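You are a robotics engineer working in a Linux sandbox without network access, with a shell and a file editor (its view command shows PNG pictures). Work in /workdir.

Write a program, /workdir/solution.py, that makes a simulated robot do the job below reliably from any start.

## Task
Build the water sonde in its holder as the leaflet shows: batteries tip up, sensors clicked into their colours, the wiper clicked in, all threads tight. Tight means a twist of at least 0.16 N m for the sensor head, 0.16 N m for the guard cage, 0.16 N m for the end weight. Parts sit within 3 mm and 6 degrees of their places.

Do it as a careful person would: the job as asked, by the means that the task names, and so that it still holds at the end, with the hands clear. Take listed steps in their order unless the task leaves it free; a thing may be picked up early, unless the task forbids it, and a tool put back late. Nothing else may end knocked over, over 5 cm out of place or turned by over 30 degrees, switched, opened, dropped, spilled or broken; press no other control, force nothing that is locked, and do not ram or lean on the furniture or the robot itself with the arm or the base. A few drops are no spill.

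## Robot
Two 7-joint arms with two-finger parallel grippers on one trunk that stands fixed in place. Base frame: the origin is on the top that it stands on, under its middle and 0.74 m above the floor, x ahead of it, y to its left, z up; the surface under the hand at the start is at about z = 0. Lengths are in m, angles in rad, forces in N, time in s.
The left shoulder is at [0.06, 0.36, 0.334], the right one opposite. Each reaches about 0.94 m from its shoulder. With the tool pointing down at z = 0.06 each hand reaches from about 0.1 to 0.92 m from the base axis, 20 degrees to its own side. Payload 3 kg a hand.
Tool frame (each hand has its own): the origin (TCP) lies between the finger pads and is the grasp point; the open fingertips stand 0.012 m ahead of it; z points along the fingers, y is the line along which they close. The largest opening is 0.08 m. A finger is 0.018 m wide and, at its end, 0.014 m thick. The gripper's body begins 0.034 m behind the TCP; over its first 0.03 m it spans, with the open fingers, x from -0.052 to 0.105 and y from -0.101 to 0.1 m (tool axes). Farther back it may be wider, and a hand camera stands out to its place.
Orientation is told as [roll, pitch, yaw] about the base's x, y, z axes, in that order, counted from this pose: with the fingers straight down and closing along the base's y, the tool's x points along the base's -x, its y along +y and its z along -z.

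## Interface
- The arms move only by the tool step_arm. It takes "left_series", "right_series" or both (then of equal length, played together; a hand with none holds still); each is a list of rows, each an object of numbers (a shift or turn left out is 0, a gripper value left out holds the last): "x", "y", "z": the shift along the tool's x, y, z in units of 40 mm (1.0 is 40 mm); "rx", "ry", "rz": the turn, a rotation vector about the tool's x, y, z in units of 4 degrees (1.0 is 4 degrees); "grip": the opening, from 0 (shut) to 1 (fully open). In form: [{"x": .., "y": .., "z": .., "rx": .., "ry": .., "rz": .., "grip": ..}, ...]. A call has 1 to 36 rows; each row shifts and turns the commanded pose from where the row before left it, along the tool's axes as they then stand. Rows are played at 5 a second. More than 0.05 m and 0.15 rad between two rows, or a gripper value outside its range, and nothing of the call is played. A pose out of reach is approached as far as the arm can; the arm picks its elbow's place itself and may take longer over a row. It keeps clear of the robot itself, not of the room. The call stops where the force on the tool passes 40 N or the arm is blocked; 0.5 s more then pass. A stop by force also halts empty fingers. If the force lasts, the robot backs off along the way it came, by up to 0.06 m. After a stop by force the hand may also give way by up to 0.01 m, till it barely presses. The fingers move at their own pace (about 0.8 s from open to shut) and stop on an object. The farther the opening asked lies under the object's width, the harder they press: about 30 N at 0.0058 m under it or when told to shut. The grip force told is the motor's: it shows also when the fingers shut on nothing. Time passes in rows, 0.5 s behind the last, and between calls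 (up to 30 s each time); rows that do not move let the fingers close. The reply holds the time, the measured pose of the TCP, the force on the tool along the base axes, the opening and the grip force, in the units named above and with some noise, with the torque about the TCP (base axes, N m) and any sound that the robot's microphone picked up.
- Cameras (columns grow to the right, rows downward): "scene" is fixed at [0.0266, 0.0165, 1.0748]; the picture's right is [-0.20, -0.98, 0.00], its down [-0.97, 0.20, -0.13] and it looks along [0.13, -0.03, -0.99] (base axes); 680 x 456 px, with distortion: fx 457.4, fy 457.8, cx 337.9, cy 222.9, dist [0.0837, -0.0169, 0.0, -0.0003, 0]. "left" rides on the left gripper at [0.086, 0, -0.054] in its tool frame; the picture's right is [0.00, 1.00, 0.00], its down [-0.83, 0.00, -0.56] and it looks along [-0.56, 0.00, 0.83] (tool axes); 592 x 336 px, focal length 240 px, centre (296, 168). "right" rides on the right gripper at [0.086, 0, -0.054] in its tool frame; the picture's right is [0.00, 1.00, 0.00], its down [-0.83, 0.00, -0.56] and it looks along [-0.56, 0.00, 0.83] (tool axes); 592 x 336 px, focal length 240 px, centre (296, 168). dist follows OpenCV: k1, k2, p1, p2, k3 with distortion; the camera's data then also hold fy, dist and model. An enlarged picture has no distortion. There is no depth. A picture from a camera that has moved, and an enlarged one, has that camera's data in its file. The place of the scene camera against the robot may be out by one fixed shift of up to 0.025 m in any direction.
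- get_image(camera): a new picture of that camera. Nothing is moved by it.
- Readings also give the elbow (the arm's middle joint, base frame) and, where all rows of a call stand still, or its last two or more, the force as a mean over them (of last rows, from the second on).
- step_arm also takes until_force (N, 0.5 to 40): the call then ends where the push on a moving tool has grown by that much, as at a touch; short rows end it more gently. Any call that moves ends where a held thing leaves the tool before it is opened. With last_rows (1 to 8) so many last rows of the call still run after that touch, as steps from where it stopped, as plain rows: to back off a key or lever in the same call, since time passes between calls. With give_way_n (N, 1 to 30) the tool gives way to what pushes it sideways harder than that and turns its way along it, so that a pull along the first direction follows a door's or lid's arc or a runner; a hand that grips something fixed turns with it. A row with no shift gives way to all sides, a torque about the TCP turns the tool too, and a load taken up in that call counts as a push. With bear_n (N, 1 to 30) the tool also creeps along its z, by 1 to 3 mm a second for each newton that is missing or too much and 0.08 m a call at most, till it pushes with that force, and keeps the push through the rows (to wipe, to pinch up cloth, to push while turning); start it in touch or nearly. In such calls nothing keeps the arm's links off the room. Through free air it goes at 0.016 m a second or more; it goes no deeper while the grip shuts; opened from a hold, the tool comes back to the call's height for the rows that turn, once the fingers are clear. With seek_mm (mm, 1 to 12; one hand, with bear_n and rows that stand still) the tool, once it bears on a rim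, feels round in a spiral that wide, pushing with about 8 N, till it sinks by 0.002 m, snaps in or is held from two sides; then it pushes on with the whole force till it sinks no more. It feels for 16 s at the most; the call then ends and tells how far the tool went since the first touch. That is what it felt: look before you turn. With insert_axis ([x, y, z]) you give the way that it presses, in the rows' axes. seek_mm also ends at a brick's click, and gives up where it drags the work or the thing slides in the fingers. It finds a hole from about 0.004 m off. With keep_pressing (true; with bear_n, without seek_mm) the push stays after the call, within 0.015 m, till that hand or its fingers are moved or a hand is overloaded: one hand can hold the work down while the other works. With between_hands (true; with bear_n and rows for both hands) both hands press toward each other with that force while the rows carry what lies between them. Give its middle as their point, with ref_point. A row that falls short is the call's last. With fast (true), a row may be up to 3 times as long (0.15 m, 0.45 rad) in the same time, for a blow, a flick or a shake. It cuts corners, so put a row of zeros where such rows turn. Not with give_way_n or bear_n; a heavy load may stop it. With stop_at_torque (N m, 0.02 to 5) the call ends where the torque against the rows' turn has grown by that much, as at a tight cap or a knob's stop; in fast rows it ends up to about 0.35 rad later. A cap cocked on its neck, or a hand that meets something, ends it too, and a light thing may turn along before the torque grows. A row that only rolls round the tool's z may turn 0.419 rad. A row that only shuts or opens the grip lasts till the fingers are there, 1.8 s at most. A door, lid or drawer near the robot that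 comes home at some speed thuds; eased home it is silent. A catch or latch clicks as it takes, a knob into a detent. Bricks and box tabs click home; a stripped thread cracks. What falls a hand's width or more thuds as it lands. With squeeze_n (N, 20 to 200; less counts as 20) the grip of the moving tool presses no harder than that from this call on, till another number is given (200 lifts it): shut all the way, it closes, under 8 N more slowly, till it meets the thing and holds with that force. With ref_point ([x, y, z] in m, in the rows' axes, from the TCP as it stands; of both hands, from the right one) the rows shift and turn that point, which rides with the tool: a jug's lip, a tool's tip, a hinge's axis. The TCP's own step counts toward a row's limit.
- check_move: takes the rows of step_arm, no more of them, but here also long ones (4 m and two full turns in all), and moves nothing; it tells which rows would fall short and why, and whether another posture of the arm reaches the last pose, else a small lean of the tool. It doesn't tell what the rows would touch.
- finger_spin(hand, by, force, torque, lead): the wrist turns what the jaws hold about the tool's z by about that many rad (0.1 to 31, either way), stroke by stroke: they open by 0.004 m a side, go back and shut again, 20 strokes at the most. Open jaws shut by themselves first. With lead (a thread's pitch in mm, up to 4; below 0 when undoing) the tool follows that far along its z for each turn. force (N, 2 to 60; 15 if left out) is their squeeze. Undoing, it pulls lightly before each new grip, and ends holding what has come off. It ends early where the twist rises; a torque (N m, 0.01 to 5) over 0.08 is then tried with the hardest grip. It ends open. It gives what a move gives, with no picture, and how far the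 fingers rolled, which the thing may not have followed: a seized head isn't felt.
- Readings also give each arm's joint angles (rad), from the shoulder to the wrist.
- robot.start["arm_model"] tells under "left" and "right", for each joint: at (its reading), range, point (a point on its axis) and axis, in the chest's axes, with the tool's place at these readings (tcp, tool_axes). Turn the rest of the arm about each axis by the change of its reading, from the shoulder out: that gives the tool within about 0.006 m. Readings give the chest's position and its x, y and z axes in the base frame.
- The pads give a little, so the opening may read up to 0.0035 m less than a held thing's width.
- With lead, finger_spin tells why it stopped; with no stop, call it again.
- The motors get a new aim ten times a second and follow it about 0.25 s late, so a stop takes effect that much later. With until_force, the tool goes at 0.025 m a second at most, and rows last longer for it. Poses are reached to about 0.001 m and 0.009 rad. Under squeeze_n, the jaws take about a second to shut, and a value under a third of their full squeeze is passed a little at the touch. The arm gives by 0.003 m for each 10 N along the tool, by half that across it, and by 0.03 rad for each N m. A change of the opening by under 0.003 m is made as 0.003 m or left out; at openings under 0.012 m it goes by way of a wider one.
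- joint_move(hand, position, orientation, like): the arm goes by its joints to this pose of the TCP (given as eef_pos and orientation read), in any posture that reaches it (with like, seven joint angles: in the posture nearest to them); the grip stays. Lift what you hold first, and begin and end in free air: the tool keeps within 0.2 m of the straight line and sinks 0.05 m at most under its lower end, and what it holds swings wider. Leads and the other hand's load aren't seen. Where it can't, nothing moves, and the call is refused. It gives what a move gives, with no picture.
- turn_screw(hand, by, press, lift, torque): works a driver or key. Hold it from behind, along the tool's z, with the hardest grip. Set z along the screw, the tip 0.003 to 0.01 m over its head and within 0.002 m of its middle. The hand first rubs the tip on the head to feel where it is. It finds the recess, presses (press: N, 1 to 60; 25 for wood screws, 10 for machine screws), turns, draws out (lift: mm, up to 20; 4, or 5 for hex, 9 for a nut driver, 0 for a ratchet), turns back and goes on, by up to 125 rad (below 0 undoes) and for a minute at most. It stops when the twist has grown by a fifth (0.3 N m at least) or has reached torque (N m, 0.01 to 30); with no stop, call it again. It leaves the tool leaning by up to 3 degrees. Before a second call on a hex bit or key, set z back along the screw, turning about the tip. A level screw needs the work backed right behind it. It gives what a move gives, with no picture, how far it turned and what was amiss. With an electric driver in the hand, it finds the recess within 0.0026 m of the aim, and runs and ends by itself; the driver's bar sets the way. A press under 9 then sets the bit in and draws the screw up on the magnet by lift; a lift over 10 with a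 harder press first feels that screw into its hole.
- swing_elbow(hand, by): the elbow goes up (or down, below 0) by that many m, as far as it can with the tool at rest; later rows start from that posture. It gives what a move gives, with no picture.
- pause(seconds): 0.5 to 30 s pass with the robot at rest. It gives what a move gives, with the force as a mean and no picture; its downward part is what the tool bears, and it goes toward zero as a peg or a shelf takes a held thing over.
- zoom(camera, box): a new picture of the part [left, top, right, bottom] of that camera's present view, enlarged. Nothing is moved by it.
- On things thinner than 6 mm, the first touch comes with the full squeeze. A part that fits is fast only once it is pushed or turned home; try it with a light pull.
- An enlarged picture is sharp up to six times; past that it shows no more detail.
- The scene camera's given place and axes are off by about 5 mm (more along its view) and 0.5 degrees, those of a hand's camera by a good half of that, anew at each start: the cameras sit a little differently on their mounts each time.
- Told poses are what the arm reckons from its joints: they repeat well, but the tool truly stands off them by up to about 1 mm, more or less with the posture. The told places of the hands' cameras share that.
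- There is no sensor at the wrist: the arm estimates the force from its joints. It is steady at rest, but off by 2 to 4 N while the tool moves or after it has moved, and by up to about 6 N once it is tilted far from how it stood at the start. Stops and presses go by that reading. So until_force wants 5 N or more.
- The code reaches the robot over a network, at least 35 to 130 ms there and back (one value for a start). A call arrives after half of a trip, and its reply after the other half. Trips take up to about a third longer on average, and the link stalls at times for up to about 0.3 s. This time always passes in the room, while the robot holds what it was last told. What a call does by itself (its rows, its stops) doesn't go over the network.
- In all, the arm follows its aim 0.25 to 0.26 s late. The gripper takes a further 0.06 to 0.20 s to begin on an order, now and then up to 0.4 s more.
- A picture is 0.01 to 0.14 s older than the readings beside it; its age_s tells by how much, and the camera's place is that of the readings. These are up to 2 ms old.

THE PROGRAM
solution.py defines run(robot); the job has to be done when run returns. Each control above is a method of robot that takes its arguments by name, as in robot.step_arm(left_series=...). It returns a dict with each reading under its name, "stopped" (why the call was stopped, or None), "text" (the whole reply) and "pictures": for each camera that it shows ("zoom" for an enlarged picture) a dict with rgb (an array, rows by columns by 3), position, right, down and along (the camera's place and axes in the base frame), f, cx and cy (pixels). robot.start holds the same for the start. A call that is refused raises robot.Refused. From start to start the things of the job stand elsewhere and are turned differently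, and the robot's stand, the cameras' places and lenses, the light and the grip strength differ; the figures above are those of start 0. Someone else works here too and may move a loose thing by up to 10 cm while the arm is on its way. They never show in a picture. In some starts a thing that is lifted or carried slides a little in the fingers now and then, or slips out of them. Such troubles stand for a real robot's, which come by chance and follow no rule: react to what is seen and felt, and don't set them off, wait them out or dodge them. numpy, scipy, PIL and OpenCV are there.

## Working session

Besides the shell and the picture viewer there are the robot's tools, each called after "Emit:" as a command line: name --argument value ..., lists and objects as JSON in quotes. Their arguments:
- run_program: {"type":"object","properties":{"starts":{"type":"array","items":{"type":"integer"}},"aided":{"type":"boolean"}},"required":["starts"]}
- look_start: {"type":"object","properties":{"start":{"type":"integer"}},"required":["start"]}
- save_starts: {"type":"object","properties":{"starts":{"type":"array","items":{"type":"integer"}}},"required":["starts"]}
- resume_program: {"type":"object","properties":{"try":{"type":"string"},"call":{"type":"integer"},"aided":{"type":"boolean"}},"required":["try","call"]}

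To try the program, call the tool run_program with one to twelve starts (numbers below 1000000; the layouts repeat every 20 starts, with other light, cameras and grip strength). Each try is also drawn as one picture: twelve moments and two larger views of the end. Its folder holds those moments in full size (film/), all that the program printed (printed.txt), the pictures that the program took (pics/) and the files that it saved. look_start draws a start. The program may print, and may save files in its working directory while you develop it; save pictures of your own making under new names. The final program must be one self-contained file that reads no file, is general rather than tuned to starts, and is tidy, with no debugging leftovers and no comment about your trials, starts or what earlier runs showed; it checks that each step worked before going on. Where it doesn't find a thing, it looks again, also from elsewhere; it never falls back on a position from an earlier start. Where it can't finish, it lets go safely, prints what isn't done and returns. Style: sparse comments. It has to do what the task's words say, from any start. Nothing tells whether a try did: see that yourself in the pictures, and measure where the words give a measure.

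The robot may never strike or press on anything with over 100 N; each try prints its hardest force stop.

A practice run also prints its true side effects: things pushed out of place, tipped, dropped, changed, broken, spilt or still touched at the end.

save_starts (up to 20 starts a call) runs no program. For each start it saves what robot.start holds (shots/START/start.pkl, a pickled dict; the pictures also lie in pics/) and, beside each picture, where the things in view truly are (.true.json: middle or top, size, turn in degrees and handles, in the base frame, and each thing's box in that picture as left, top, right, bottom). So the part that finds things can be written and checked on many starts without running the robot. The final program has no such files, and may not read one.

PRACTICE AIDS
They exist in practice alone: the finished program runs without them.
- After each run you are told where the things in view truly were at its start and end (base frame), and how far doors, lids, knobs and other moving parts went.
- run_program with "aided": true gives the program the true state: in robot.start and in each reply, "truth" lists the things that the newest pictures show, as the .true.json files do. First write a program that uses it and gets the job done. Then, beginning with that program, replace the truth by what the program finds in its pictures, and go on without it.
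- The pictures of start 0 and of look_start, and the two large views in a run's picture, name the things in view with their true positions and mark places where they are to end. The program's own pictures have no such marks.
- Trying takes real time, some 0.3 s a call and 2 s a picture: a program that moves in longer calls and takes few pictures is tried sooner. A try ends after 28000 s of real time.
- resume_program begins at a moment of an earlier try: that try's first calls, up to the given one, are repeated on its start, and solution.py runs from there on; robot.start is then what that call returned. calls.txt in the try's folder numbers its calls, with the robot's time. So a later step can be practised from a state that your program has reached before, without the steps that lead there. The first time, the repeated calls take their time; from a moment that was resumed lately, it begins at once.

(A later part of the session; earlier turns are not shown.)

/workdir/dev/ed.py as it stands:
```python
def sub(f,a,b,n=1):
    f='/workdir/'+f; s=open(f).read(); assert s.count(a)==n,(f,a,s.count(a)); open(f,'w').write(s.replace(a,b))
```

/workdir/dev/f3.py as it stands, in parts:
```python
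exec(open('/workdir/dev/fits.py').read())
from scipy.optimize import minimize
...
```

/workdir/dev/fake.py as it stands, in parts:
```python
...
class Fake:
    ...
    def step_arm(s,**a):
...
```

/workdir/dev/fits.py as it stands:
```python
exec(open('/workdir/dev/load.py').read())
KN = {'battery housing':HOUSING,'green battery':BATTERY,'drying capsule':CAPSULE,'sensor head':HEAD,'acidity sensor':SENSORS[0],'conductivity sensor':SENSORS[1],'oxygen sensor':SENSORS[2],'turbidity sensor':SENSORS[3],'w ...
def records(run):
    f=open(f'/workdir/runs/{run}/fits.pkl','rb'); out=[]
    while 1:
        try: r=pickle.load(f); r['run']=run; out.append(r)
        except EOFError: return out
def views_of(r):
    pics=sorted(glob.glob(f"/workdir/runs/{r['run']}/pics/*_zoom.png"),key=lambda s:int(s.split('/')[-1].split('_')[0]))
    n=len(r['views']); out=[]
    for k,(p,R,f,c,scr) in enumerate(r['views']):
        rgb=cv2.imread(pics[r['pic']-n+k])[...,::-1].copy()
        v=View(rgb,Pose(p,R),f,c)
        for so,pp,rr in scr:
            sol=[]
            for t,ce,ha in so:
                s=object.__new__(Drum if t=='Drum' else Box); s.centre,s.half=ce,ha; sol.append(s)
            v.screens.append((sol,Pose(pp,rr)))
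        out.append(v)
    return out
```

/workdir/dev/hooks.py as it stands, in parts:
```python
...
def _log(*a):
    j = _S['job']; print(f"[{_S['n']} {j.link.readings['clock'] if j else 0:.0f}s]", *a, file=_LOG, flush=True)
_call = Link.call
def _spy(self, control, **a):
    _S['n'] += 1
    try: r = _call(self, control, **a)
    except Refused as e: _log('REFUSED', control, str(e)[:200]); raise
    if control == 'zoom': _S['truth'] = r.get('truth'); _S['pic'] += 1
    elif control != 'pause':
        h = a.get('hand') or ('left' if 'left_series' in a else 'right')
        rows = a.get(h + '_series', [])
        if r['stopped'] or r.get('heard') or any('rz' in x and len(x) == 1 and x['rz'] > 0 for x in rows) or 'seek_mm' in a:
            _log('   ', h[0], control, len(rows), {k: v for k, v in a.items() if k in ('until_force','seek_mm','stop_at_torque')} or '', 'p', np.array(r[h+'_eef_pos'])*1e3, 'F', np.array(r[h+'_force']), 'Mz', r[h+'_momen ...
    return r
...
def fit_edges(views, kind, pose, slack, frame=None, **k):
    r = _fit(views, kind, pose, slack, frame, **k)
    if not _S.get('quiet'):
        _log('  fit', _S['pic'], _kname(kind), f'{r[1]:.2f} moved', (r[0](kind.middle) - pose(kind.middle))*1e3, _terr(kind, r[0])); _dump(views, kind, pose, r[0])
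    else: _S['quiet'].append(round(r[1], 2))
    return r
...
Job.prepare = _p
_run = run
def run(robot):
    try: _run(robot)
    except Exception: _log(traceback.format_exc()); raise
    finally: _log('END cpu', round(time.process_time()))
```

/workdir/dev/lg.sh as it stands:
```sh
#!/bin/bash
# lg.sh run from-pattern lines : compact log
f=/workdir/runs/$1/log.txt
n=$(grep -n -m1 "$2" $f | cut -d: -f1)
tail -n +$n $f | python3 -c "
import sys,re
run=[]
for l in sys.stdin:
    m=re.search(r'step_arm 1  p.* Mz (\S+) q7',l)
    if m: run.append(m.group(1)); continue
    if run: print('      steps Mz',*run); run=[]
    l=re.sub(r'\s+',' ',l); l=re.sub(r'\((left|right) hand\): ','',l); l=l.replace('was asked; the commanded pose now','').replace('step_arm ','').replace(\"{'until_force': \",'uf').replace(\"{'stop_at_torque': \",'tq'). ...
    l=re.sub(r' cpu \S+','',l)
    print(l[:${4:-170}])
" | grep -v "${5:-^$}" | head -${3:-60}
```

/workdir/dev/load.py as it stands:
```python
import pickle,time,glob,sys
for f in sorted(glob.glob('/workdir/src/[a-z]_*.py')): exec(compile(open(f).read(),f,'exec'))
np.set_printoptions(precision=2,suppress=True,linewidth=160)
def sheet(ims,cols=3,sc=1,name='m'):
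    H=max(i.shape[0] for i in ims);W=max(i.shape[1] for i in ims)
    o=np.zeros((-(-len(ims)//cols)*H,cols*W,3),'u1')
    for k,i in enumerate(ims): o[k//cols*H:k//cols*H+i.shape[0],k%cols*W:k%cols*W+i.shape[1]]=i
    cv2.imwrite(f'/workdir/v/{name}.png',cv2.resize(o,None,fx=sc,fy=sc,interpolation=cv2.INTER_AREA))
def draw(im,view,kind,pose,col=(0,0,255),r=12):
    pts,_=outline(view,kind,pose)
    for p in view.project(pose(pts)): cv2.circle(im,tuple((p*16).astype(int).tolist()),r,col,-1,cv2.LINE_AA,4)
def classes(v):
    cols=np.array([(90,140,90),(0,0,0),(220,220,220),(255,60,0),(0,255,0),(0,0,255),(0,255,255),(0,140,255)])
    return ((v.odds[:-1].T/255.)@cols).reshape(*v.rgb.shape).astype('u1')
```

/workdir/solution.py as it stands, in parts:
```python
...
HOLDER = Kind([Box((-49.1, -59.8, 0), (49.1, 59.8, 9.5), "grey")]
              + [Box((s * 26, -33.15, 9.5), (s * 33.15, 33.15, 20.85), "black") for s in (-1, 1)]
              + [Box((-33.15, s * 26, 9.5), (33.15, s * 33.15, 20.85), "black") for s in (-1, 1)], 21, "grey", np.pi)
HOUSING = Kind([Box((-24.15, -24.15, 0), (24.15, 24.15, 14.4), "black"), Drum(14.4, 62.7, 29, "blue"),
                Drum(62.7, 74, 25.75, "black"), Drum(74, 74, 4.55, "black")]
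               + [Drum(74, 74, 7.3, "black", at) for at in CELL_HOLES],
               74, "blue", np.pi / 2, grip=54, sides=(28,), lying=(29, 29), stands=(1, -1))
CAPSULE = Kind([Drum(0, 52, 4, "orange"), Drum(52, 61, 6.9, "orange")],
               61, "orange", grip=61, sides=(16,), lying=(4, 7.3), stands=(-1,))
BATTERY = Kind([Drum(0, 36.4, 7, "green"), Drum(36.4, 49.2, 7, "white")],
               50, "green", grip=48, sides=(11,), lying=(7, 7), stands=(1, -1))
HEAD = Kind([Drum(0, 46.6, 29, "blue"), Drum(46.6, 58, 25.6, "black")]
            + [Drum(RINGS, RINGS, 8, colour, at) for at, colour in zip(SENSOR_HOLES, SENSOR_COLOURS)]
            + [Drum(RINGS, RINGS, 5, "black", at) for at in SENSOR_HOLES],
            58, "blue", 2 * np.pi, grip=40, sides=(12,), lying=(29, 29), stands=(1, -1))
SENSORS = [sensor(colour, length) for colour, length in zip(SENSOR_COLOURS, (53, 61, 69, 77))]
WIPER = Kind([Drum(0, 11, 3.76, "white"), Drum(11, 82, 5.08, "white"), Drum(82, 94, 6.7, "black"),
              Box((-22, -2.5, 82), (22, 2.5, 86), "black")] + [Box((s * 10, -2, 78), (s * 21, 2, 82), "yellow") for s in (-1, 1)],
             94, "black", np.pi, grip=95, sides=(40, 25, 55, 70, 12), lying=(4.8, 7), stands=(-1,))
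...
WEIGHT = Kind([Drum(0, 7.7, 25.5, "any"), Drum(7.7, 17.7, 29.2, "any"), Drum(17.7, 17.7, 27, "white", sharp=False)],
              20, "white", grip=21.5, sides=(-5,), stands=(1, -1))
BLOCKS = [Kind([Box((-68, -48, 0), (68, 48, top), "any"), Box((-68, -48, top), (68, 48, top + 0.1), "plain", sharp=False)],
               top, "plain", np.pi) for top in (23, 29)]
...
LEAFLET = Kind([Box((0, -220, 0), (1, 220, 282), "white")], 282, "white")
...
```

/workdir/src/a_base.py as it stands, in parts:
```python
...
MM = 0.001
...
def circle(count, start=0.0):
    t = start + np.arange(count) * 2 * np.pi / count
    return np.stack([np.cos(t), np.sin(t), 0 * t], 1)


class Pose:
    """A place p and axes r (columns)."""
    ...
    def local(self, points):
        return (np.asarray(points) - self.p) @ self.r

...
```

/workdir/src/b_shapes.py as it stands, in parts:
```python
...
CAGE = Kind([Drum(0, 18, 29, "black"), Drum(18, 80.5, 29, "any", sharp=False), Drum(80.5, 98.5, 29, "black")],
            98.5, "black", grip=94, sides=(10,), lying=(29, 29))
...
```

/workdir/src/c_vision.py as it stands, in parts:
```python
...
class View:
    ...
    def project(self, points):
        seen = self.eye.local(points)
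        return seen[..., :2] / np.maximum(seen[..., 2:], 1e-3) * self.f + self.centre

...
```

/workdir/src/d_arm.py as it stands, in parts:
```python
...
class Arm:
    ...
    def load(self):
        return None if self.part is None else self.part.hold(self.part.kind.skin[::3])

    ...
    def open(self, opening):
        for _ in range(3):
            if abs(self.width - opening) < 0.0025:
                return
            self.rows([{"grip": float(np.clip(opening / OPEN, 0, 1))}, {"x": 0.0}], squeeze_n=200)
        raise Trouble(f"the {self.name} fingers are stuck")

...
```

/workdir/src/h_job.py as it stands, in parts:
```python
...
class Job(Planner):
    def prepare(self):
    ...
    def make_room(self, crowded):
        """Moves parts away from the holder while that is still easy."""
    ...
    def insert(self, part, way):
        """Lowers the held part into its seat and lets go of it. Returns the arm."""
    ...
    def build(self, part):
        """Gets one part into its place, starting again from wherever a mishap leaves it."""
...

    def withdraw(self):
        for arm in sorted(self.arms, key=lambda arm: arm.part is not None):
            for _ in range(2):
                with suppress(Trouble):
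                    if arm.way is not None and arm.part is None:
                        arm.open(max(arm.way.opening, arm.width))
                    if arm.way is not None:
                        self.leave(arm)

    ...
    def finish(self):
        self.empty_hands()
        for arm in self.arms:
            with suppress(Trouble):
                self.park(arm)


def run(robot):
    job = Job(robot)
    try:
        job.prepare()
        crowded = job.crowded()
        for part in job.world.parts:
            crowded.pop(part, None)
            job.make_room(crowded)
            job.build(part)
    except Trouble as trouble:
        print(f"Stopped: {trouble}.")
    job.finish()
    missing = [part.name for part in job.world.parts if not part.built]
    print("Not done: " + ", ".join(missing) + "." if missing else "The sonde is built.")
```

View /workdir/v/m.png

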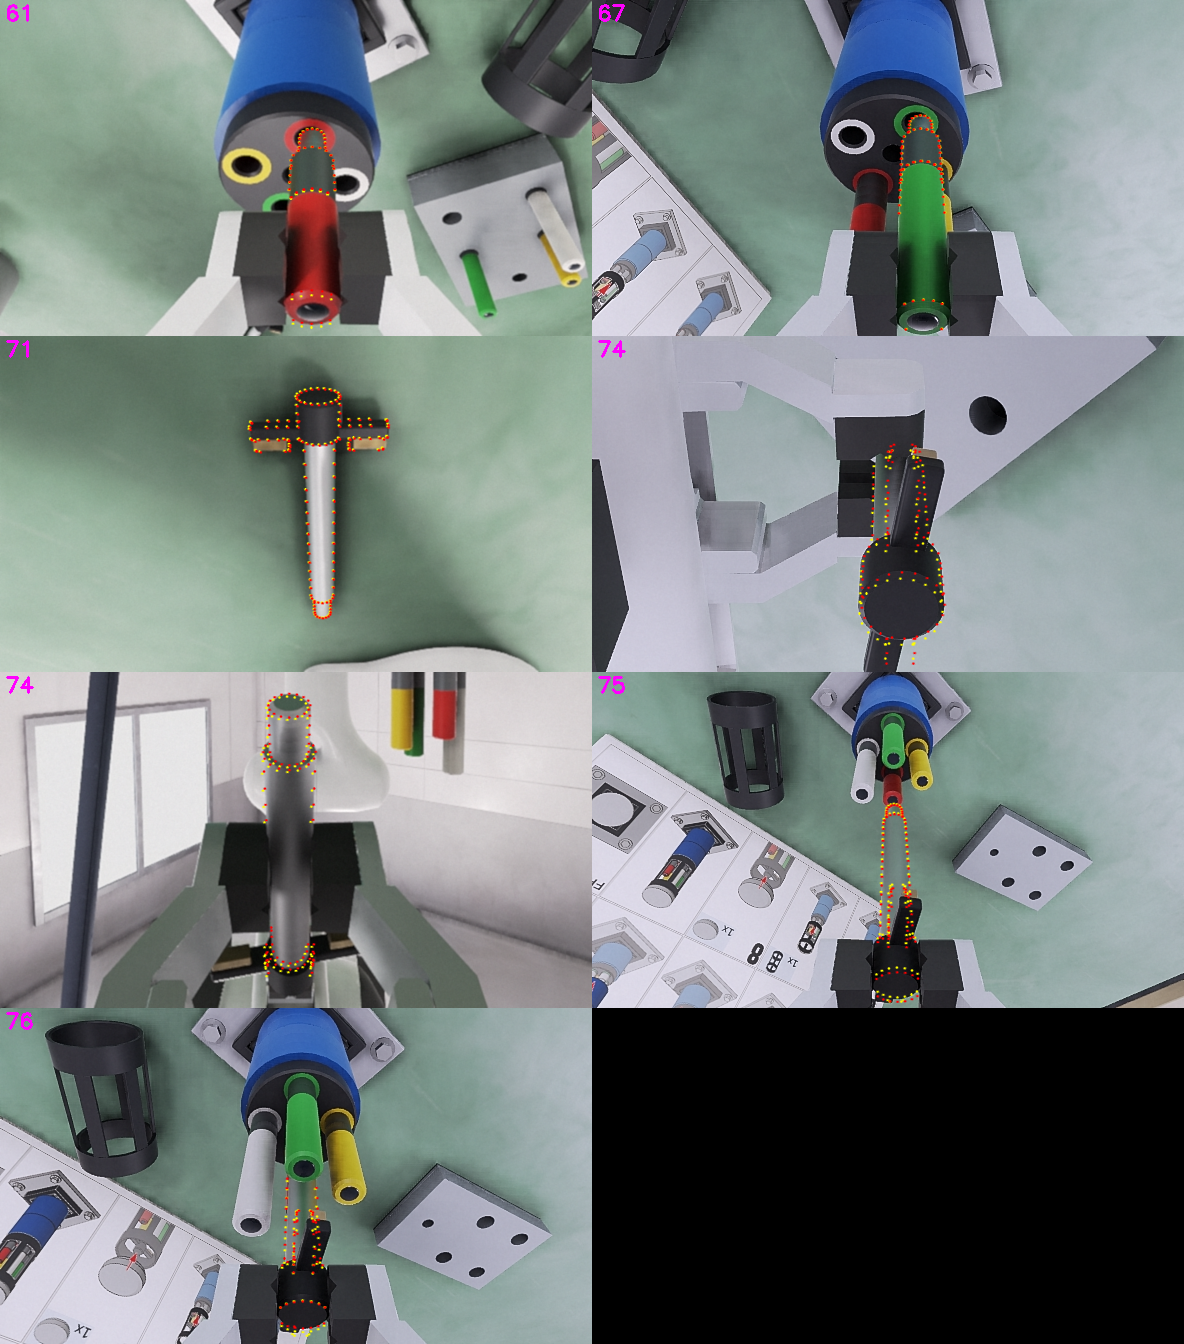

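```bash
cd /workdir && cat > dev/f4.py <<'E'
exec(open('/workdir/dev/fits.py').read())
ims=[]
for r in records('025_start9'):
    if r['kind']=='guard cage' and r['pic']<=108:
        print(r['pic'],[x for x in r['truth'] if x['name']=='guard cage'], Pose(*r['after']).axis)
        for v in views_of(r):
            im=v.rgb[...,::-1].copy(); im=(255*(im/255.)**0.6).astype('u1')
            p=Pose(*r['after']); a=v.project(p([[0,0,0]]))[0].astype(int); cv2.circle(im,tuple(a.tolist()),4,(0,0,255),-1)
            cv2.putText(im,str(r['pic']),(5,20),0,.7,(255,0,255),2); ims.append(im)
sheet(ims,2,1.2)
E
python3 dev/f4.py
```

```text
105 [{'name': 'guard cage', 'centre': [0.503, -0.023, 0.029], 'size': [0.058, 0.058, 0.098], 'yaw': -141.0, 'tilt': 90, 'foot_top_z': [0.0, 0.058]}] [0.77 0.63 0.  ]
107 [{'name': 'guard cage', 'centre': [0.399, -0.22, 0.179], 'size': [0.058, 0.058, 0.098], 'yaw': 101.0, 'tilt': 129, 'foot_top_z': [0.121, 0.238]}] [ 0.44 -0.65  0.62]
108 [{'name': 'guard cage', 'centre': [0.38, 0.05, 0.277], 'size': [0.058, 0.058, 0.098], 'yaw': -101.0, 'tilt': 180, 'foot_top_z': [0.228, 0.327]}] [0.01 0.   1.  ]
```

View /workdir/v/m.png

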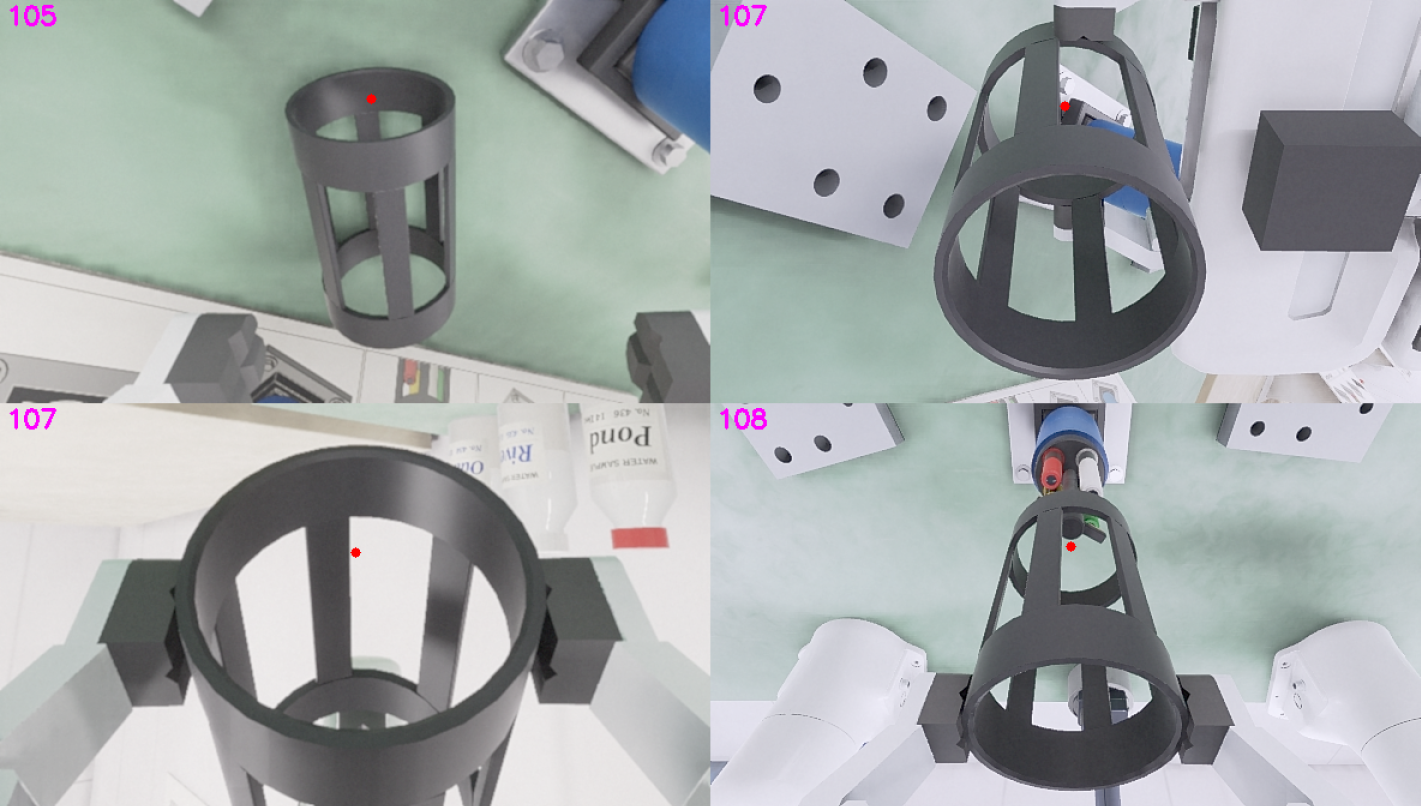

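```bash
cd /workdir && cat > dev/f5.py <<'E'
exec(open('/workdir/dev/fits.py').read())
ims=[]
for r in records('025_start9'):
    if r['kind']=='guard cage' and r['pic']<=109:
        for v in views_of(r):
            p=Pose(*r['after']); v.screens=[]
            p,s,_=fit_edges([v],CAGE,p,[1,1,1,1,1,1],reach=1.5)
            eye=p.local(v.eye.p); b=np.arctan2(eye[1],eye[0])
            # unroll the outer surface facing the camera and the far inner surface
            out=[]
            for R,off in ((29,0),(26,np.pi)):
                t=b+off+np.linspace(-1.1,1.1,130); z=np.arange(-6,105,0.125)
                P=np.stack(np.broadcast_arrays(R*np.cos(t)[:,None],R*np.sin(t)[:,None],z[None]),-1)*MM
                uv=v.project(p(P.reshape(-1,3))).reshape(len(t),len(z),2).astype('f4')
                im=cv2.remap(v.rgb[...,::-1].copy(),uv[...,0],uv[...,1],cv2.INTER_LINEAR); im=(255*(im/255.)**0.6).astype('u1')
                out.append(im)
            im=np.vstack(out)
            for zz in (0,18,80.5,98.5): im[::4,int((zz+6)*8)]=(0,0,255)
            cv2.putText(im,f"{r['pic']} {s:.2f}",(400,20),0,.7,(255,0,255),2); ims.append(im)
sheet(ims,1,1.0)
E
python3 dev/f5.py; python3 - <<'E'
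import json,glob
o=[]
for s in range(20):
    for f in glob.glob(f'/workdir/shots/{s}/**/*scene.true.json',recursive=True):
        d=json.load(open(f)); d=d if isinstance(d,list) else d.get('things',d)
        o+= [(s,x['yaw']) for x in d if x['name']=='guard cage']
print(o)
E
```

```text
[(0, 8.0), (1, -164.0), (2, 94.0), (3, -127.0), (4, -106.0), (5, 117.0), (6, -53.0), (7, 22.0), (8, 79.0), (9, -141.0), (10, 60.0), (11, 70.0), (12, -122.0), (13, -125.0), (14, 127.0), (15, 121.0), (16, -160.0), (17, 111.0), (18, -71.0), (19, -47.0)]
```

View /workdir/v/m.png

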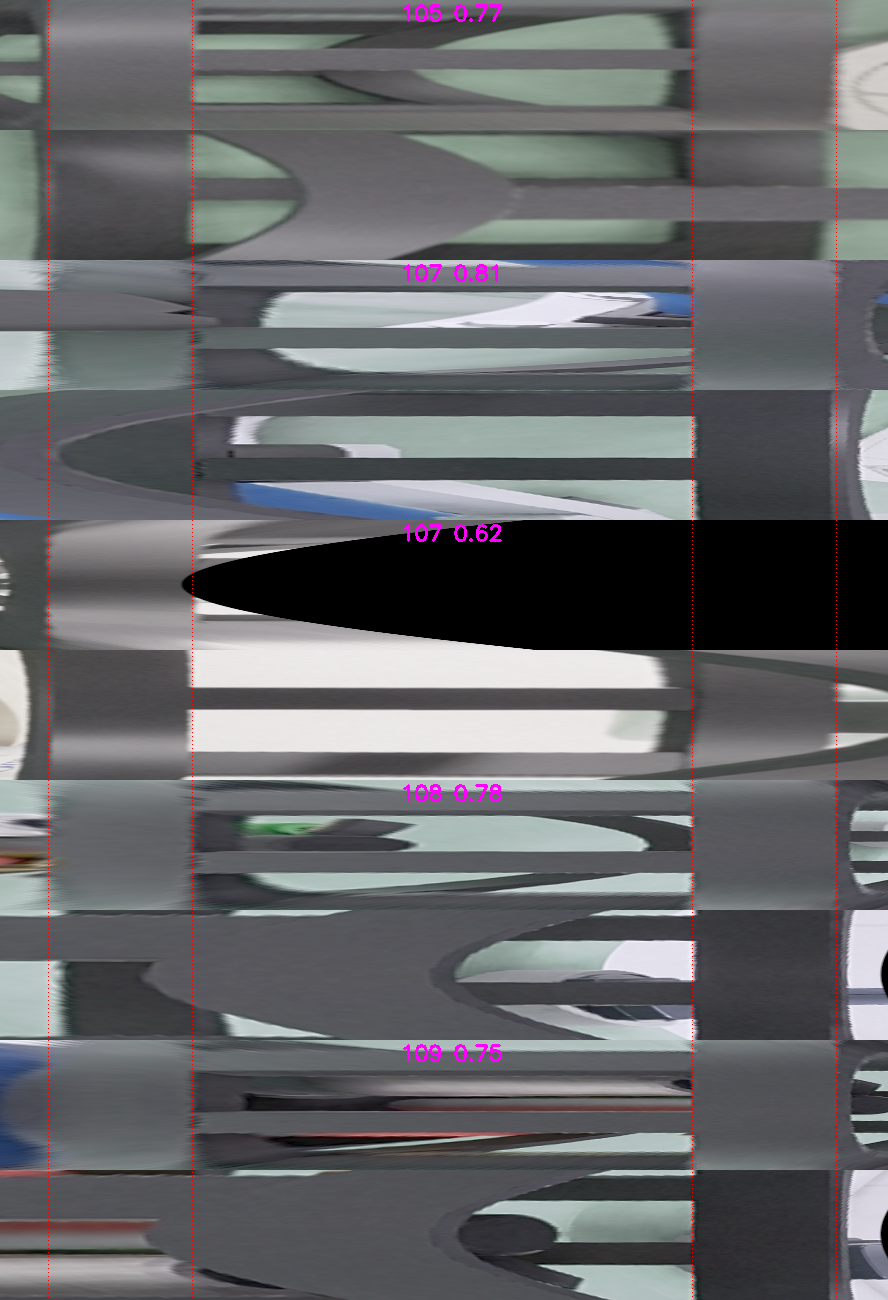

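```bash
cd /workdir && sed -n '1,3p;504,514p' runs/025_start9/calls.txt | cut -c1-160; ls runs/025_start9/pics | grep -E "^50[0-9]|^51[0-3]"; dev/lg.sh 025_start1 "build sensor head" 150 150 " [12] tq\|  *fit \|best " | sed -n '1,40p'
```

```text
1 1.2 s step_arm
2 2.6 s step_arm
3 4.5 s joint_move
504 816.5 s zoom
505 817.6 s step_arm
506 818.5 s step_arm
507 819.3 s step_arm
508 820.8 s step_arm
509 821.6 s step_arm
510 821.7 s zoom
511 822.8 s step_arm
512 823.6 s step_arm
513 824.4 s step_arm
514 825.1 s step_arm
500_zoom.json
500_zoom.png
[226 359s] build sensor head 
[226 359s] plan_pick sensor head left end [ 247.7 -106.5 40. ] yaw -143 cost 0.14 q [ 1.2 0.2 0. 2.4 -0. 0.5 -1.3](0.0, (0, 0), 0.02) 
[241 385s] held 49 sensor head [0.83, 0.71, 0.78, 0.12, 0.72, 0.16] hold [-0.5 -0.5 39.7] d [-0.5 -0.5 -0.3] deg [-0. 0. -0.3] err [-0.1 0.8 0.3] tilt
[244 389s] held 50 sensor head [0.9, 0.8, 0.89, 0.23, 0.79, 0.15] hold [-0.8 -0.6 39.7] d [-0.2 -0. 0.1] deg [-0. 0.2 0.3] err [-1.2 0.7 0.6] tilt 0.3
[249 394s] l 8 uf8} p [379.6 -99.5 116.5] F [1.2 0.6 0.2] Mz -0.18 q7 -1.395 w 0.0574 row 6 TOUCH  l 
[251 397s] screw sensor head 
[251 397s] plan_strokes sensor head left end [378.8 -99.7 111.9] yaw 52 cost 0.56 q [ 1. 0.3 -0. 2.2 0. 0.7 1.9] sweep 5.3 
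[259 416s] l 18 tq0.25} p [379. -99. 110.8] F [1.4 0.8 0.7] Mz -0.13 q7 -2.936 w 0.0575 
[267 434s] l 17 tq0.25} p [379.2 -99.2 111.1] F [4.1 1.7 0.7] Mz -0.07 q7 -2.974 w 0.0579 
[276 454s] l 17 tq0.25} p [379.3 -99.6 110. ] F [ 2.4 1.3 -1.4] Mz -0.02 q7 -2.784 w 0.057 row 17 TORQUE 
[277 462s] l 35 tq0.25} p [379.6 -99.9 109.6] F [0.5 1.5 0.2] Mz -0.18 q7 -3.246 w 0.057 
[284 476s] l 17 tq0.25} p [379.3 -99.2 111.1] F [ 1.9 1.6 -0.3] Mz -0.15 q7 -0.565 w 0.0578 row 9 TORQUE 
[285 483s] l 35 tq0.25} p [379.9 -98.8 110.7] F [-0.3 1.4 0.5] Mz -0.04 q7 -0.808 w 0.0578 row 20 TORQUE 
      steps Mz 0.17 0.24 0.26 0.29 0.28 0.26 0.38 0.21 0.21 0.22 0.29 0.28
[298 494s] l 9 tq0.25} p [379.8 -99. 111.1] F [-0.3 -2.1 0.3] Mz -0.35 q7 -0.902 w 0.0568 row 2 TORQUE 
[299 496s] l 35 tq0.25} p [380. -99.3 111. ] F [ 0.7 -0.3 -0.1] Mz -0.09 q7 -0.942 w 0.0568 row 5 TORQUE 
      steps Mz 0.06 0.15 0.22 0.29 0.19 0.2 0.19 0.18 0.18 0.19 0.17 0.12
[312 507s] l 9 tq0.25} p [380. -99.4 111.4] F [1.7 1.6 0.1] Mz -0.23 q7 -1.112 w 0.0574 row 2 TORQUE 
[313 509s] l 35 tq0.25} p [379.9 -99.4 111.4] F [0.7 1. 0.2] Mz -0.01 q7 -1.164 w 0.0574 row 6 TORQUE 
      steps Mz 0.18 0.14 0.14 0.05 0.08 0.1 0.18 0.17 0.03 0.06 0.06 0.14
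[326 521s] l 8 tq0.25} p [380.1 -99.3 111.6] F [ 1.2 -0.4 -1.2] Mz -0.38 q7 -1.503 w 0.0576 row 3 TORQUE 
[327 523s] l 35 tq0.25} p [380.1 -99.5 111.6] F [ 0.6 1.1 -1.2] Mz -0.19 q7 -1.546 w 0.0576 row 5 TORQUE 
      steps Mz -0.14 0.01 0.11 0.1 0.15 0.2 0.21 0.09 0.07 0.02 0.01 0.14
[340 534s] l 7 tq0.25} p [380.3 -99.6 111.8] F [ 0.4 0.4 -0.1] Mz -0.34 q7 -1.857 w 0.0573 row 3 TORQUE 
[341 536s] l 35 tq0.25} p [380.2 -99.7 111.7] F [1.1 0. 0. ] Mz -0.07 q7 -1.902 w 0.0572 row 6 TORQUE 
      steps Mz -0.05 0.08 -0.09 0.15 0.14 0.12 0.18 0.14 0.27 0.14 0.09 0.09
[359 556s] l 17 tq0.25} p [379.1 -99.9 111.2] F [ 1.7 -0.5 0.6] Mz -0.29 q7 1.431 w 0.0576 row 2 TORQUE 
[360 558s] l 35 tq0.25} p [ 379.1 -100. 111.2] F [ 0. 2. -0.1] Mz -0.1 q7 1.388 w 0.0576 row 4 TORQUE 
      steps Mz 0.08 0.13 -0.05 0.07 0.06 0.05 0.04 0.09 0.09 0.16 0.25 0.25
[373 570s] l 16 tq0.25} p [379.2 -99.4 111.5] F [ 1.9 2.3 -0.8] Mz -0.48 q7 -0.077 w 0.0574 row 7 TORQUE 
[374 572s] l 35 tq0.25} p [379.6 -99.2 111.3] F [ 0.9 1. -0.3] Mz -0.2 q7 -0.134 w 0.0574 row 6 TORQUE 
      steps Mz -0.03 0.12 0.12 0.17 0.07 0.0 0.09 -0.01 0.08 0.09 -0.02 -0.07
[387 584s] l 11 tq0.25} p [379.8 -98.8 111.3] F [0.7 2. 1.5] Mz -0.39 q7 -0.408 w 0.0578 row 3 TORQUE 
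[388 585s] l 35 tq0.25} p [379.8 -98.7 111.3] F [0.7 0. 0.8] Mz -0.18 q7 -0.452 w 0.0578 row 5 TORQUE 
      steps Mz 0.04 0.03 -0.04 -0.03 -0.04 0.02 0.02 0.01 -0.03 0.06 0.08 0.08
[401 597s] l 10 tq0.25} p [380.5 -98.2 111.8] F [1.3 0.8 1.7] Mz -0.28 q7 -0.77 w 0.0575 row 3 TORQUE 
[402 600s] l 35 tq0.25} p [380.6 -98.2 111.8] F [ 0.3 1.3 -0.9] Mz -0.15 q7 -0.883 w 0.0575 row 10 TORQUE 
      steps Mz -0.16 0.05 0.14 0.07 0.19 0.15 0.15 0.11 0.03 -0.08 -0.06 0.11
[415 612s] l 9 tq0.25} p [381.4 -98.7 112.4] F [0. 0.7 0.8] Mz -0.52 q7 -1.508 w 0.0578 row 3 TORQUE 
[416 614s] l 35 tq0.25} p [381.4 -99. 112.3] F [ 1.8 1.7 -0.9] Mz -0.15 q7 -1.552 w 0.0578 row 6 TORQUE 
```

```bash
cd /workdir && python3 - <<'E'
import sys; sys.path.insert(0,'dev')
from ed import sub
sub('dev/hooks.py',"""    _S['n'] += 1
    try: r = _call(self, control, **a)
    except Refused as e: _log('REFUSED', control, str(e)[:200]); raise
""","""    try: r = _call(self, control, **a)
    except Refused as e: _log('REFUSED', control, str(e)[:200], np.array(a.get('position', 0)) * 1e3, np.array(a.get('like', 0))); raise
    _S['n'] += 1
""")
sub('dev/hooks.py',"'w', r[h+'_width'],","'w', r[h+'_width'], 'g', r[h+'_grip_force'],")
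sub('dev/hooks.py',"_run = run\n","""_KINDS = [HOLDER, HOUSING, CAPSULE, BATTERY, HEAD, *SENSORS, WIPER, CAGE, WEIGHT, *BLOCKS, LEAFLET]
_CLS = {c.__name__: c for c in (Pose, Thing, World, Way, Arm, Link, Chain, View, Job)}
class _P(pickle.Pickler):
    def persistent_id(self, o):
        if isinstance(o, Kind): return ('kind', [k is o for k in _KINDS].index(True))
        if isinstance(o, type) and o in _CLS.values(): return ('cls', o.__name__)
        if o is _S.get('robot'): return ('robot', 0) if o is not None else None
        if o is _S['job'].link.readings: return ('readings', 0)
class _U(pickle.Unpickler):
    def persistent_load(self, i): return {'kind': lambda: _KINDS[i[1]], 'cls': lambda: _CLS[i[1]], 'robot': lambda: _S['robot'], 'readings': lambda: _S['robot'].start}[i[0]]()
def _save(tag):
    j = _S['job']; rgb = {k: (v.rgb, v.hidden) for k, v in j.link.cameras.items()}
    for v in j.link.cameras.values(): v.rgb, v.hidden = np.zeros(v.rgb.shape, 'u1')[:1, :1], None
    _P(open(f"state_{_S['n']:04d}_{tag.replace(' ', '_')}.pkl", 'wb')).dump((j, {k: v[0].shape for k, v in rgb.items()}))
    for k, v in j.link.cameras.items(): v.rgb, v.hidden = rgb[k]
def _load(path):
    j, shapes = _U(open(path, 'rb')).load(); _S['job'] = j; _S['n'] = int(path.split('state_')[1][:4])
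    for k, v in j.link.cameras.items(): v.rgb = np.zeros(shapes[k], 'u1')
    return j
def _saving(name):
    f = getattr(Job, name)
    def g(self, *a, **k):
        _save(name + '_' + next(x.name for x in a if isinstance(x, Thing))); return f(self, *a, **k)
    setattr(Job, name, g)
for _n in ('build', 'insert', 'screw'): _saving(_n)
_run = run
""")
sub('dev/hooks.py',"    try: _run(robot)\n","    _S['robot'] = robot\n    try: _run(robot)\n")
sub('src/h_job.py','''def run(robot):
    job = Job(robot)
    try:
        job.prepare()
        crowded = job.crowded()
        for part in job.world.parts:
            crowded.pop(part, None)
            job.make_room(crowded)
            job.build(part)
    except''','''def run(robot):
    job = Job(robot)
    try:
        job.prepare()
        job.assemble()
    except''')
sub('src/h_job.py','''    def withdraw(self):''','''    def assemble(self):
        crowded = self.crowded()
        for part in self.world.parts:
            crowded.pop(part, None)
            if not part.built:
                self.make_room(crowded)
                self.build(part)

    def withdraw(self):''')
E
cat > dev/resume.py <<'E'

# ================= dev resume =================
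def _resume(robot):
    job = _load(STATE)
    try: (EXPERIMENT if 'EXPERIMENT' in globals() else Job.assemble)(job)
    except Trouble as t: print('Stopped', t)
    if 'EXPERIMENT' not in globals(): job.finish(); print([p.name for p in job.world.parts if not p.built])
_run = _resume
E
cat > dev/build.py <<'E'
import glob,sys
s=''.join(open(f).read() for f in sorted(glob.glob('/workdir/src/[a-z]_*.py')))
for extra in sys.argv[1:]:
    if ':' in extra:
        run,n=extra.split(':'); s+=f"\nSTATE = {sorted(glob.glob(f'/workdir/runs/{run}/state_{int(n):04d}_*'))[0]!r}\n"+open('/workdir/dev/resume.py').read()
    else: s+=open(f'/workdir/dev/{extra}.py').read()
open('/workdir/solution.py','w').write(s); compile(s,'s','exec'); print(len(s.splitlines()),'lines')
E
sed -n 1,60p dev/lib1.py | cut -c1-220; sed -n '283,285p' runs/025_start1/calls.txt; grep -c REFUSED runs/025_start1/log.txt
```

```text
import sys; sys.path.insert(0,'/workdir/dev')
exec(open('/workdir/dev/measure.py').read())
from lib0 import B,down,ori,R_of
from kin0 import Chain
rad=np.radians
class C(B):
    def __init__(s,robot):
        super().__init__(robot); s.cmd={}
        m=pickle.load(open('/workdir/shots/16/start.pkl','rb'))
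        s.ch={h:Chain(m['arm_model'][h],np.array(m['chest position'])) for h in HANDS}
        s.fix=np.load('/workdir/dev/fix16.npy'); s.calls=0
    def call(s,name,**k):
        s.calls+=1; return super().call(name,**k)
    def meas(s,h): return super().pose(h)
    def pose(s,h): return s.cmd.get(h) or s.meas(h)
    def show(s,h,r,aim=None):
        if getattr(s,'quiet',0) and not r['stopped']: return
        p,R=s.meas(h)
        ex=[f'{k}: {v}' for k,v in r.items() if not k.startswith(('left_','right_','chest','left j','right j','stop')) and k not in('clock','text','pictures','truth')]
        print(f"#{s.calls} t={r['clock']:.0f} p={np.round(p*1000,1)} o={r[h+'_orientation']} F={r[h+'_force']} Mz={r[h+'_moment'][2]} w={r[h+'_width']*1000:.1f} g={r[h+'_grip_force']:.0f} {(r['stopped'] or '')[:75]}",*ex
    def go(s,h,way,quiet=0,**k):
        R=s.pose(h)[1]
        for p,r in way: R=R if r is None else r
        s.quiet=quiet; r=super().go(h,way,**k); s.quiet=0
        s.cmd[h]=None if r['stopped'] or 'bear_n' in k or 'out of reach' in r['text'] else (np.array(way[-1][0],float),R)
        if s.cmd[h] is not None and norm(s.last[h+'_force'])<6:
            p,R=s.cmd[h]; s.cmd[h]=(p+0.6*(s.meas(h)[0]-p),R)
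        return r
    def do(s,h,name,**k):
        r=s.call(name,**k); s.cmd[h]=None; s.show(h,r); return r
    def jm(s,h,q):
        p,R,_,_=s.ch[h].forward(np.array(q)); s.cmd[h]=None
        s.call('joint_move',hand=h,position=p[0].tolist(),orientation=ori(R[0]).tolist(),like=list(q))
    def over(s,h,P,yaw,z=0.2,**k):
        p,R=s.pose(h); y0=np.arctan2(-R[1,0],-R[0,0]); y0=(y0+1.5)%(2*np.pi)-1.5
        s.go(h,[([p[0],p[1],max(z,p[2])],None),([(p[0]+P[0])/2,(p[1]+P[1])/2,z],down((y0+yaw)/2)),([P[0],P[1],z],down(yaw)),(P,None)],turn=0.145,quiet=1,**k)
    def exact(s,h,P):
        for i in range(3):
            e=np.array(P)-s.meas(h)[0]
            if norm(e[:2])<0.0004: break
            s.go(h,[(s.pose(h)[0]+e*0.8,None)],quiet=1)
        print('   exact',i,np.round((s.meas(h)[0]-P)*1000,1))
    def truth(s,*names):
        r=s.call('get_image',camera='scene')
        for t in r.get('truth',[]):
            if any(n in t['name'] for n in names): print('   T',t['name'],t['centre'],t['yaw'],t['tilt'],t['foot_top_z'])
283 473.1 s step_arm
284 476.3 s step_arm
285 482.7 s step_arm
0
```

```bash
cd /workdir && cat > solution.py <<'E'
import numpy as np
def run(robot):
    h='left'
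    def step(rows,**k): return robot.step_arm(**{h+'_series':rows},**k)
    def truth():
        r=robot.get_image(camera=h)
        print('   T',[(t['name'][:9],t['yaw'],t['centre'][2]) for t in r.get('truth',[]) if 'head' in t['name'] or 'housing' in t['name']])
    def steps(n,a):
        o=[]
        for i in range(n):
            r=step([{'rz':float(np.degrees(a)/4)}]); o.append(f"{r[h+'_moment'][2]:.2f}")
            if i==0: y0=r[h+'_joint angles'][6]
        print('  g',r[h+'_grip_force'],'w',r[h+'_width'],'dq',round(r[h+'_joint angles'][6]-y0,3),' '.join(o)); truth()
    for sq in (20,30,200):
        r=step([{'grip':0.9},{'x':0},{'x':0}],squeeze_n=200); print('open Mz',r[h+'_moment'][2]); truth()
        r=step([{'grip':0},{'x':0},{'x':0}],squeeze_n=sq); print('squeeze',sq,'Mz',r[h+'_moment'][2],r[h+'_grip_force'])
        steps(20,0.01)
    r=step([{'grip':0.9},{'x':0},{'x':0}],squeeze_n=200); print('open Mz',r[h+'_moment'][2]); 
    for tq in (0.2,0.3,0.45):
        r=robot.finger_spin(hand=h,by=1.0,force=30,torque=tq,lead=2); print(tq,r['clock'],r['stopped'],r['text'][-160:].replace('\n',' | '),r.get('heard')); truth()
E
```

```text
(no output)
```

Emit:
resume_program --try "025_start1" --call 285 --aided true

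```text
start 1: the program ran to its end; ended at 583 s after 79 calls; force stops 1, the hardest at 40 N; side effects: none; picture: runs/026_start1/film.png
truly, at the start (base frame, m): battery housing middle [0.381, 0.078, 0.037], turned -158.0 degrees; green battery middle [0.361, 0.345, 0.025], turned -70.0 degrees; green battery middle [0.468, -0.167, 0.025], turned -174.0 degrees; green battery middle [0.348, 0.295, 0.025], turned 109.0 degrees; green battery middle [0.315, 0.111, 0.025], turned -42.0 degrees; drying capsule middle [0.501, 0.137, 0.036], turned -87.0 degrees; sensor head middle [0.248, -0.107, 0.029], turned 7.0 degrees; acidity sensor middle [0.353, -0.271, 0.032], turned -96.0 degrees; conductivity sensor middle [0.404, -0.322, 0.036], turned -96.0 degrees; oxygen sensor middle [0.348, -0.316, 0.04], turned -96.0 degrees; turbidity sensor middle [0.408, -0.277, 0.044], turned -96.0 degrees; wiper middle [0.438, -0.533, 0.006], turned -71.0 degrees; guard cage middle [0.168, -0.222, 0.029], turned -164.0 degrees; end weight middle [0.512, -0.336, 0.01], turned -59.0 degrees; sensor block middle [0.376, -0.319, 0.015], turned -96.0 degrees; sample bottle middle [0.76, -0.52, 0.068], turned -107.0 degrees
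truly, at the end (base frame, m): battery housing middle [0.38, -0.1, 0.045], turned -179.0 degrees; sensor head middle [0.38, -0.1, 0.099], turned 17.0 degrees; acidity sensor middle [0.353, -0.271, 0.032], turned -96.0 degrees; conductivity sensor middle [0.404, -0.322, 0.036], turned -96.0 degrees; oxygen sensor middle [0.348, -0.316, 0.04], turned -96.0 degrees; turbidity sensor middle [0.408, -0.277, 0.044], turned -96.0 degrees; wiper middle [0.438, -0.533, 0.006], turned -71.0 degrees; guard cage middle [0.168, -0.222, 0.029], turned -164.0 degrees; end weight middle [0.512, -0.336, 0.01], turned -59.0 degrees; sensor block middle [0.376, -0.319, 0.015], turned -96.0 degrees; leaflet middle [0.69, -0.131, 0.133], turned -86.0 degrees; cell block middle [0.498, 0.182, 0.012], turned -87.0 degrees
open Mz -0.04
   T [('battery h', 179.0, 0.045), ('sensor he', 16.0, 0.099)]
squeeze 20 Mz -0.1 18.4
  g 16.3 w 0.0574 dq -0.163 -0.01 0.13 0.14 0.12 0.16 -0.01 0.12 0.27 0.20 0.30 0.32 0.42 0.46 0.19 0.20 0.31 0.25 0.18 0.17 0.12
   T [('battery h', 179.0, 0.045), ('sensor he', 13.0, 0.099)]
open Mz -0.16
   T [('battery h', 179.0, 0.045), ('sensor he', 13.0, 0.099)]
squeeze 30 Mz -0.17 30.1
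  g 29.9 w 0.0574 dq -0.154 0.02 0.26 0.24 0.20 0.29 0.31 0.35 0.61 0.69 0.82 0.92 1.06 1.16 0.85 0.65 0.66 0.66 0.66 0.62 0.53
   T [('battery h', 179.0, 0.045), ('sensor he', 13.0, 0.099)]
open Mz -0.12
   T [('battery h', 179.0, 0.045), ('sensor he', 13.0, 0.099)]
squeeze 200 Mz -0.13 29.6
  g 28.9 w 0.0573 dq -0.166 -0.13 0.08 0.37 0.58 0.64 0.57 0.55 0.52 0.48 0.45 0.44 0.41 0.43 0.38 0.38 0.39 0.30 0.28 0.28 0.09
   T [('battery h', 179.0, 0.045), ('sensor he', 13.0, 0.099)]
open Mz -0.16
0.2 558.1 the twist at the wrist rose to the torque asked for , 1.0, 0.0], [0.0, 0.0, 1.0]] | stops so far: 1, the hardest at 40 N | fingers rolled: 0.017 | strokes: 2 | stopped: the twist at the wrist rose to the torque asked for None
   T [('battery h', -179.0, 0.045), ('sensor he', 15.0, 0.099)]
0.3 570.3 the twist at the wrist rose to the torque asked for , 1.0, 0.0], [0.0, 0.0, 1.0]] | stops so far: 1, the hardest at 40 N | fingers rolled: 0.035 | strokes: 2 | stopped: the twist at the wrist rose to the torque asked for None
   T [('battery h', -179.0, 0.045), ('sensor he', 16.0, 0.099)]
0.45 582.6 the twist at the wrist rose to the torque asked for , 1.0, 0.0], [0.0, 0.0, 1.0]] | stops so far: 1, the hardest at 40 N | fingers rolled: 0.035 | strokes: 2 | stopped: the twist at the wrist rose to the torque asked for None
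   T [('battery h', -179.0, 0.045), ('sensor he', 17.0, 0.099)]
```

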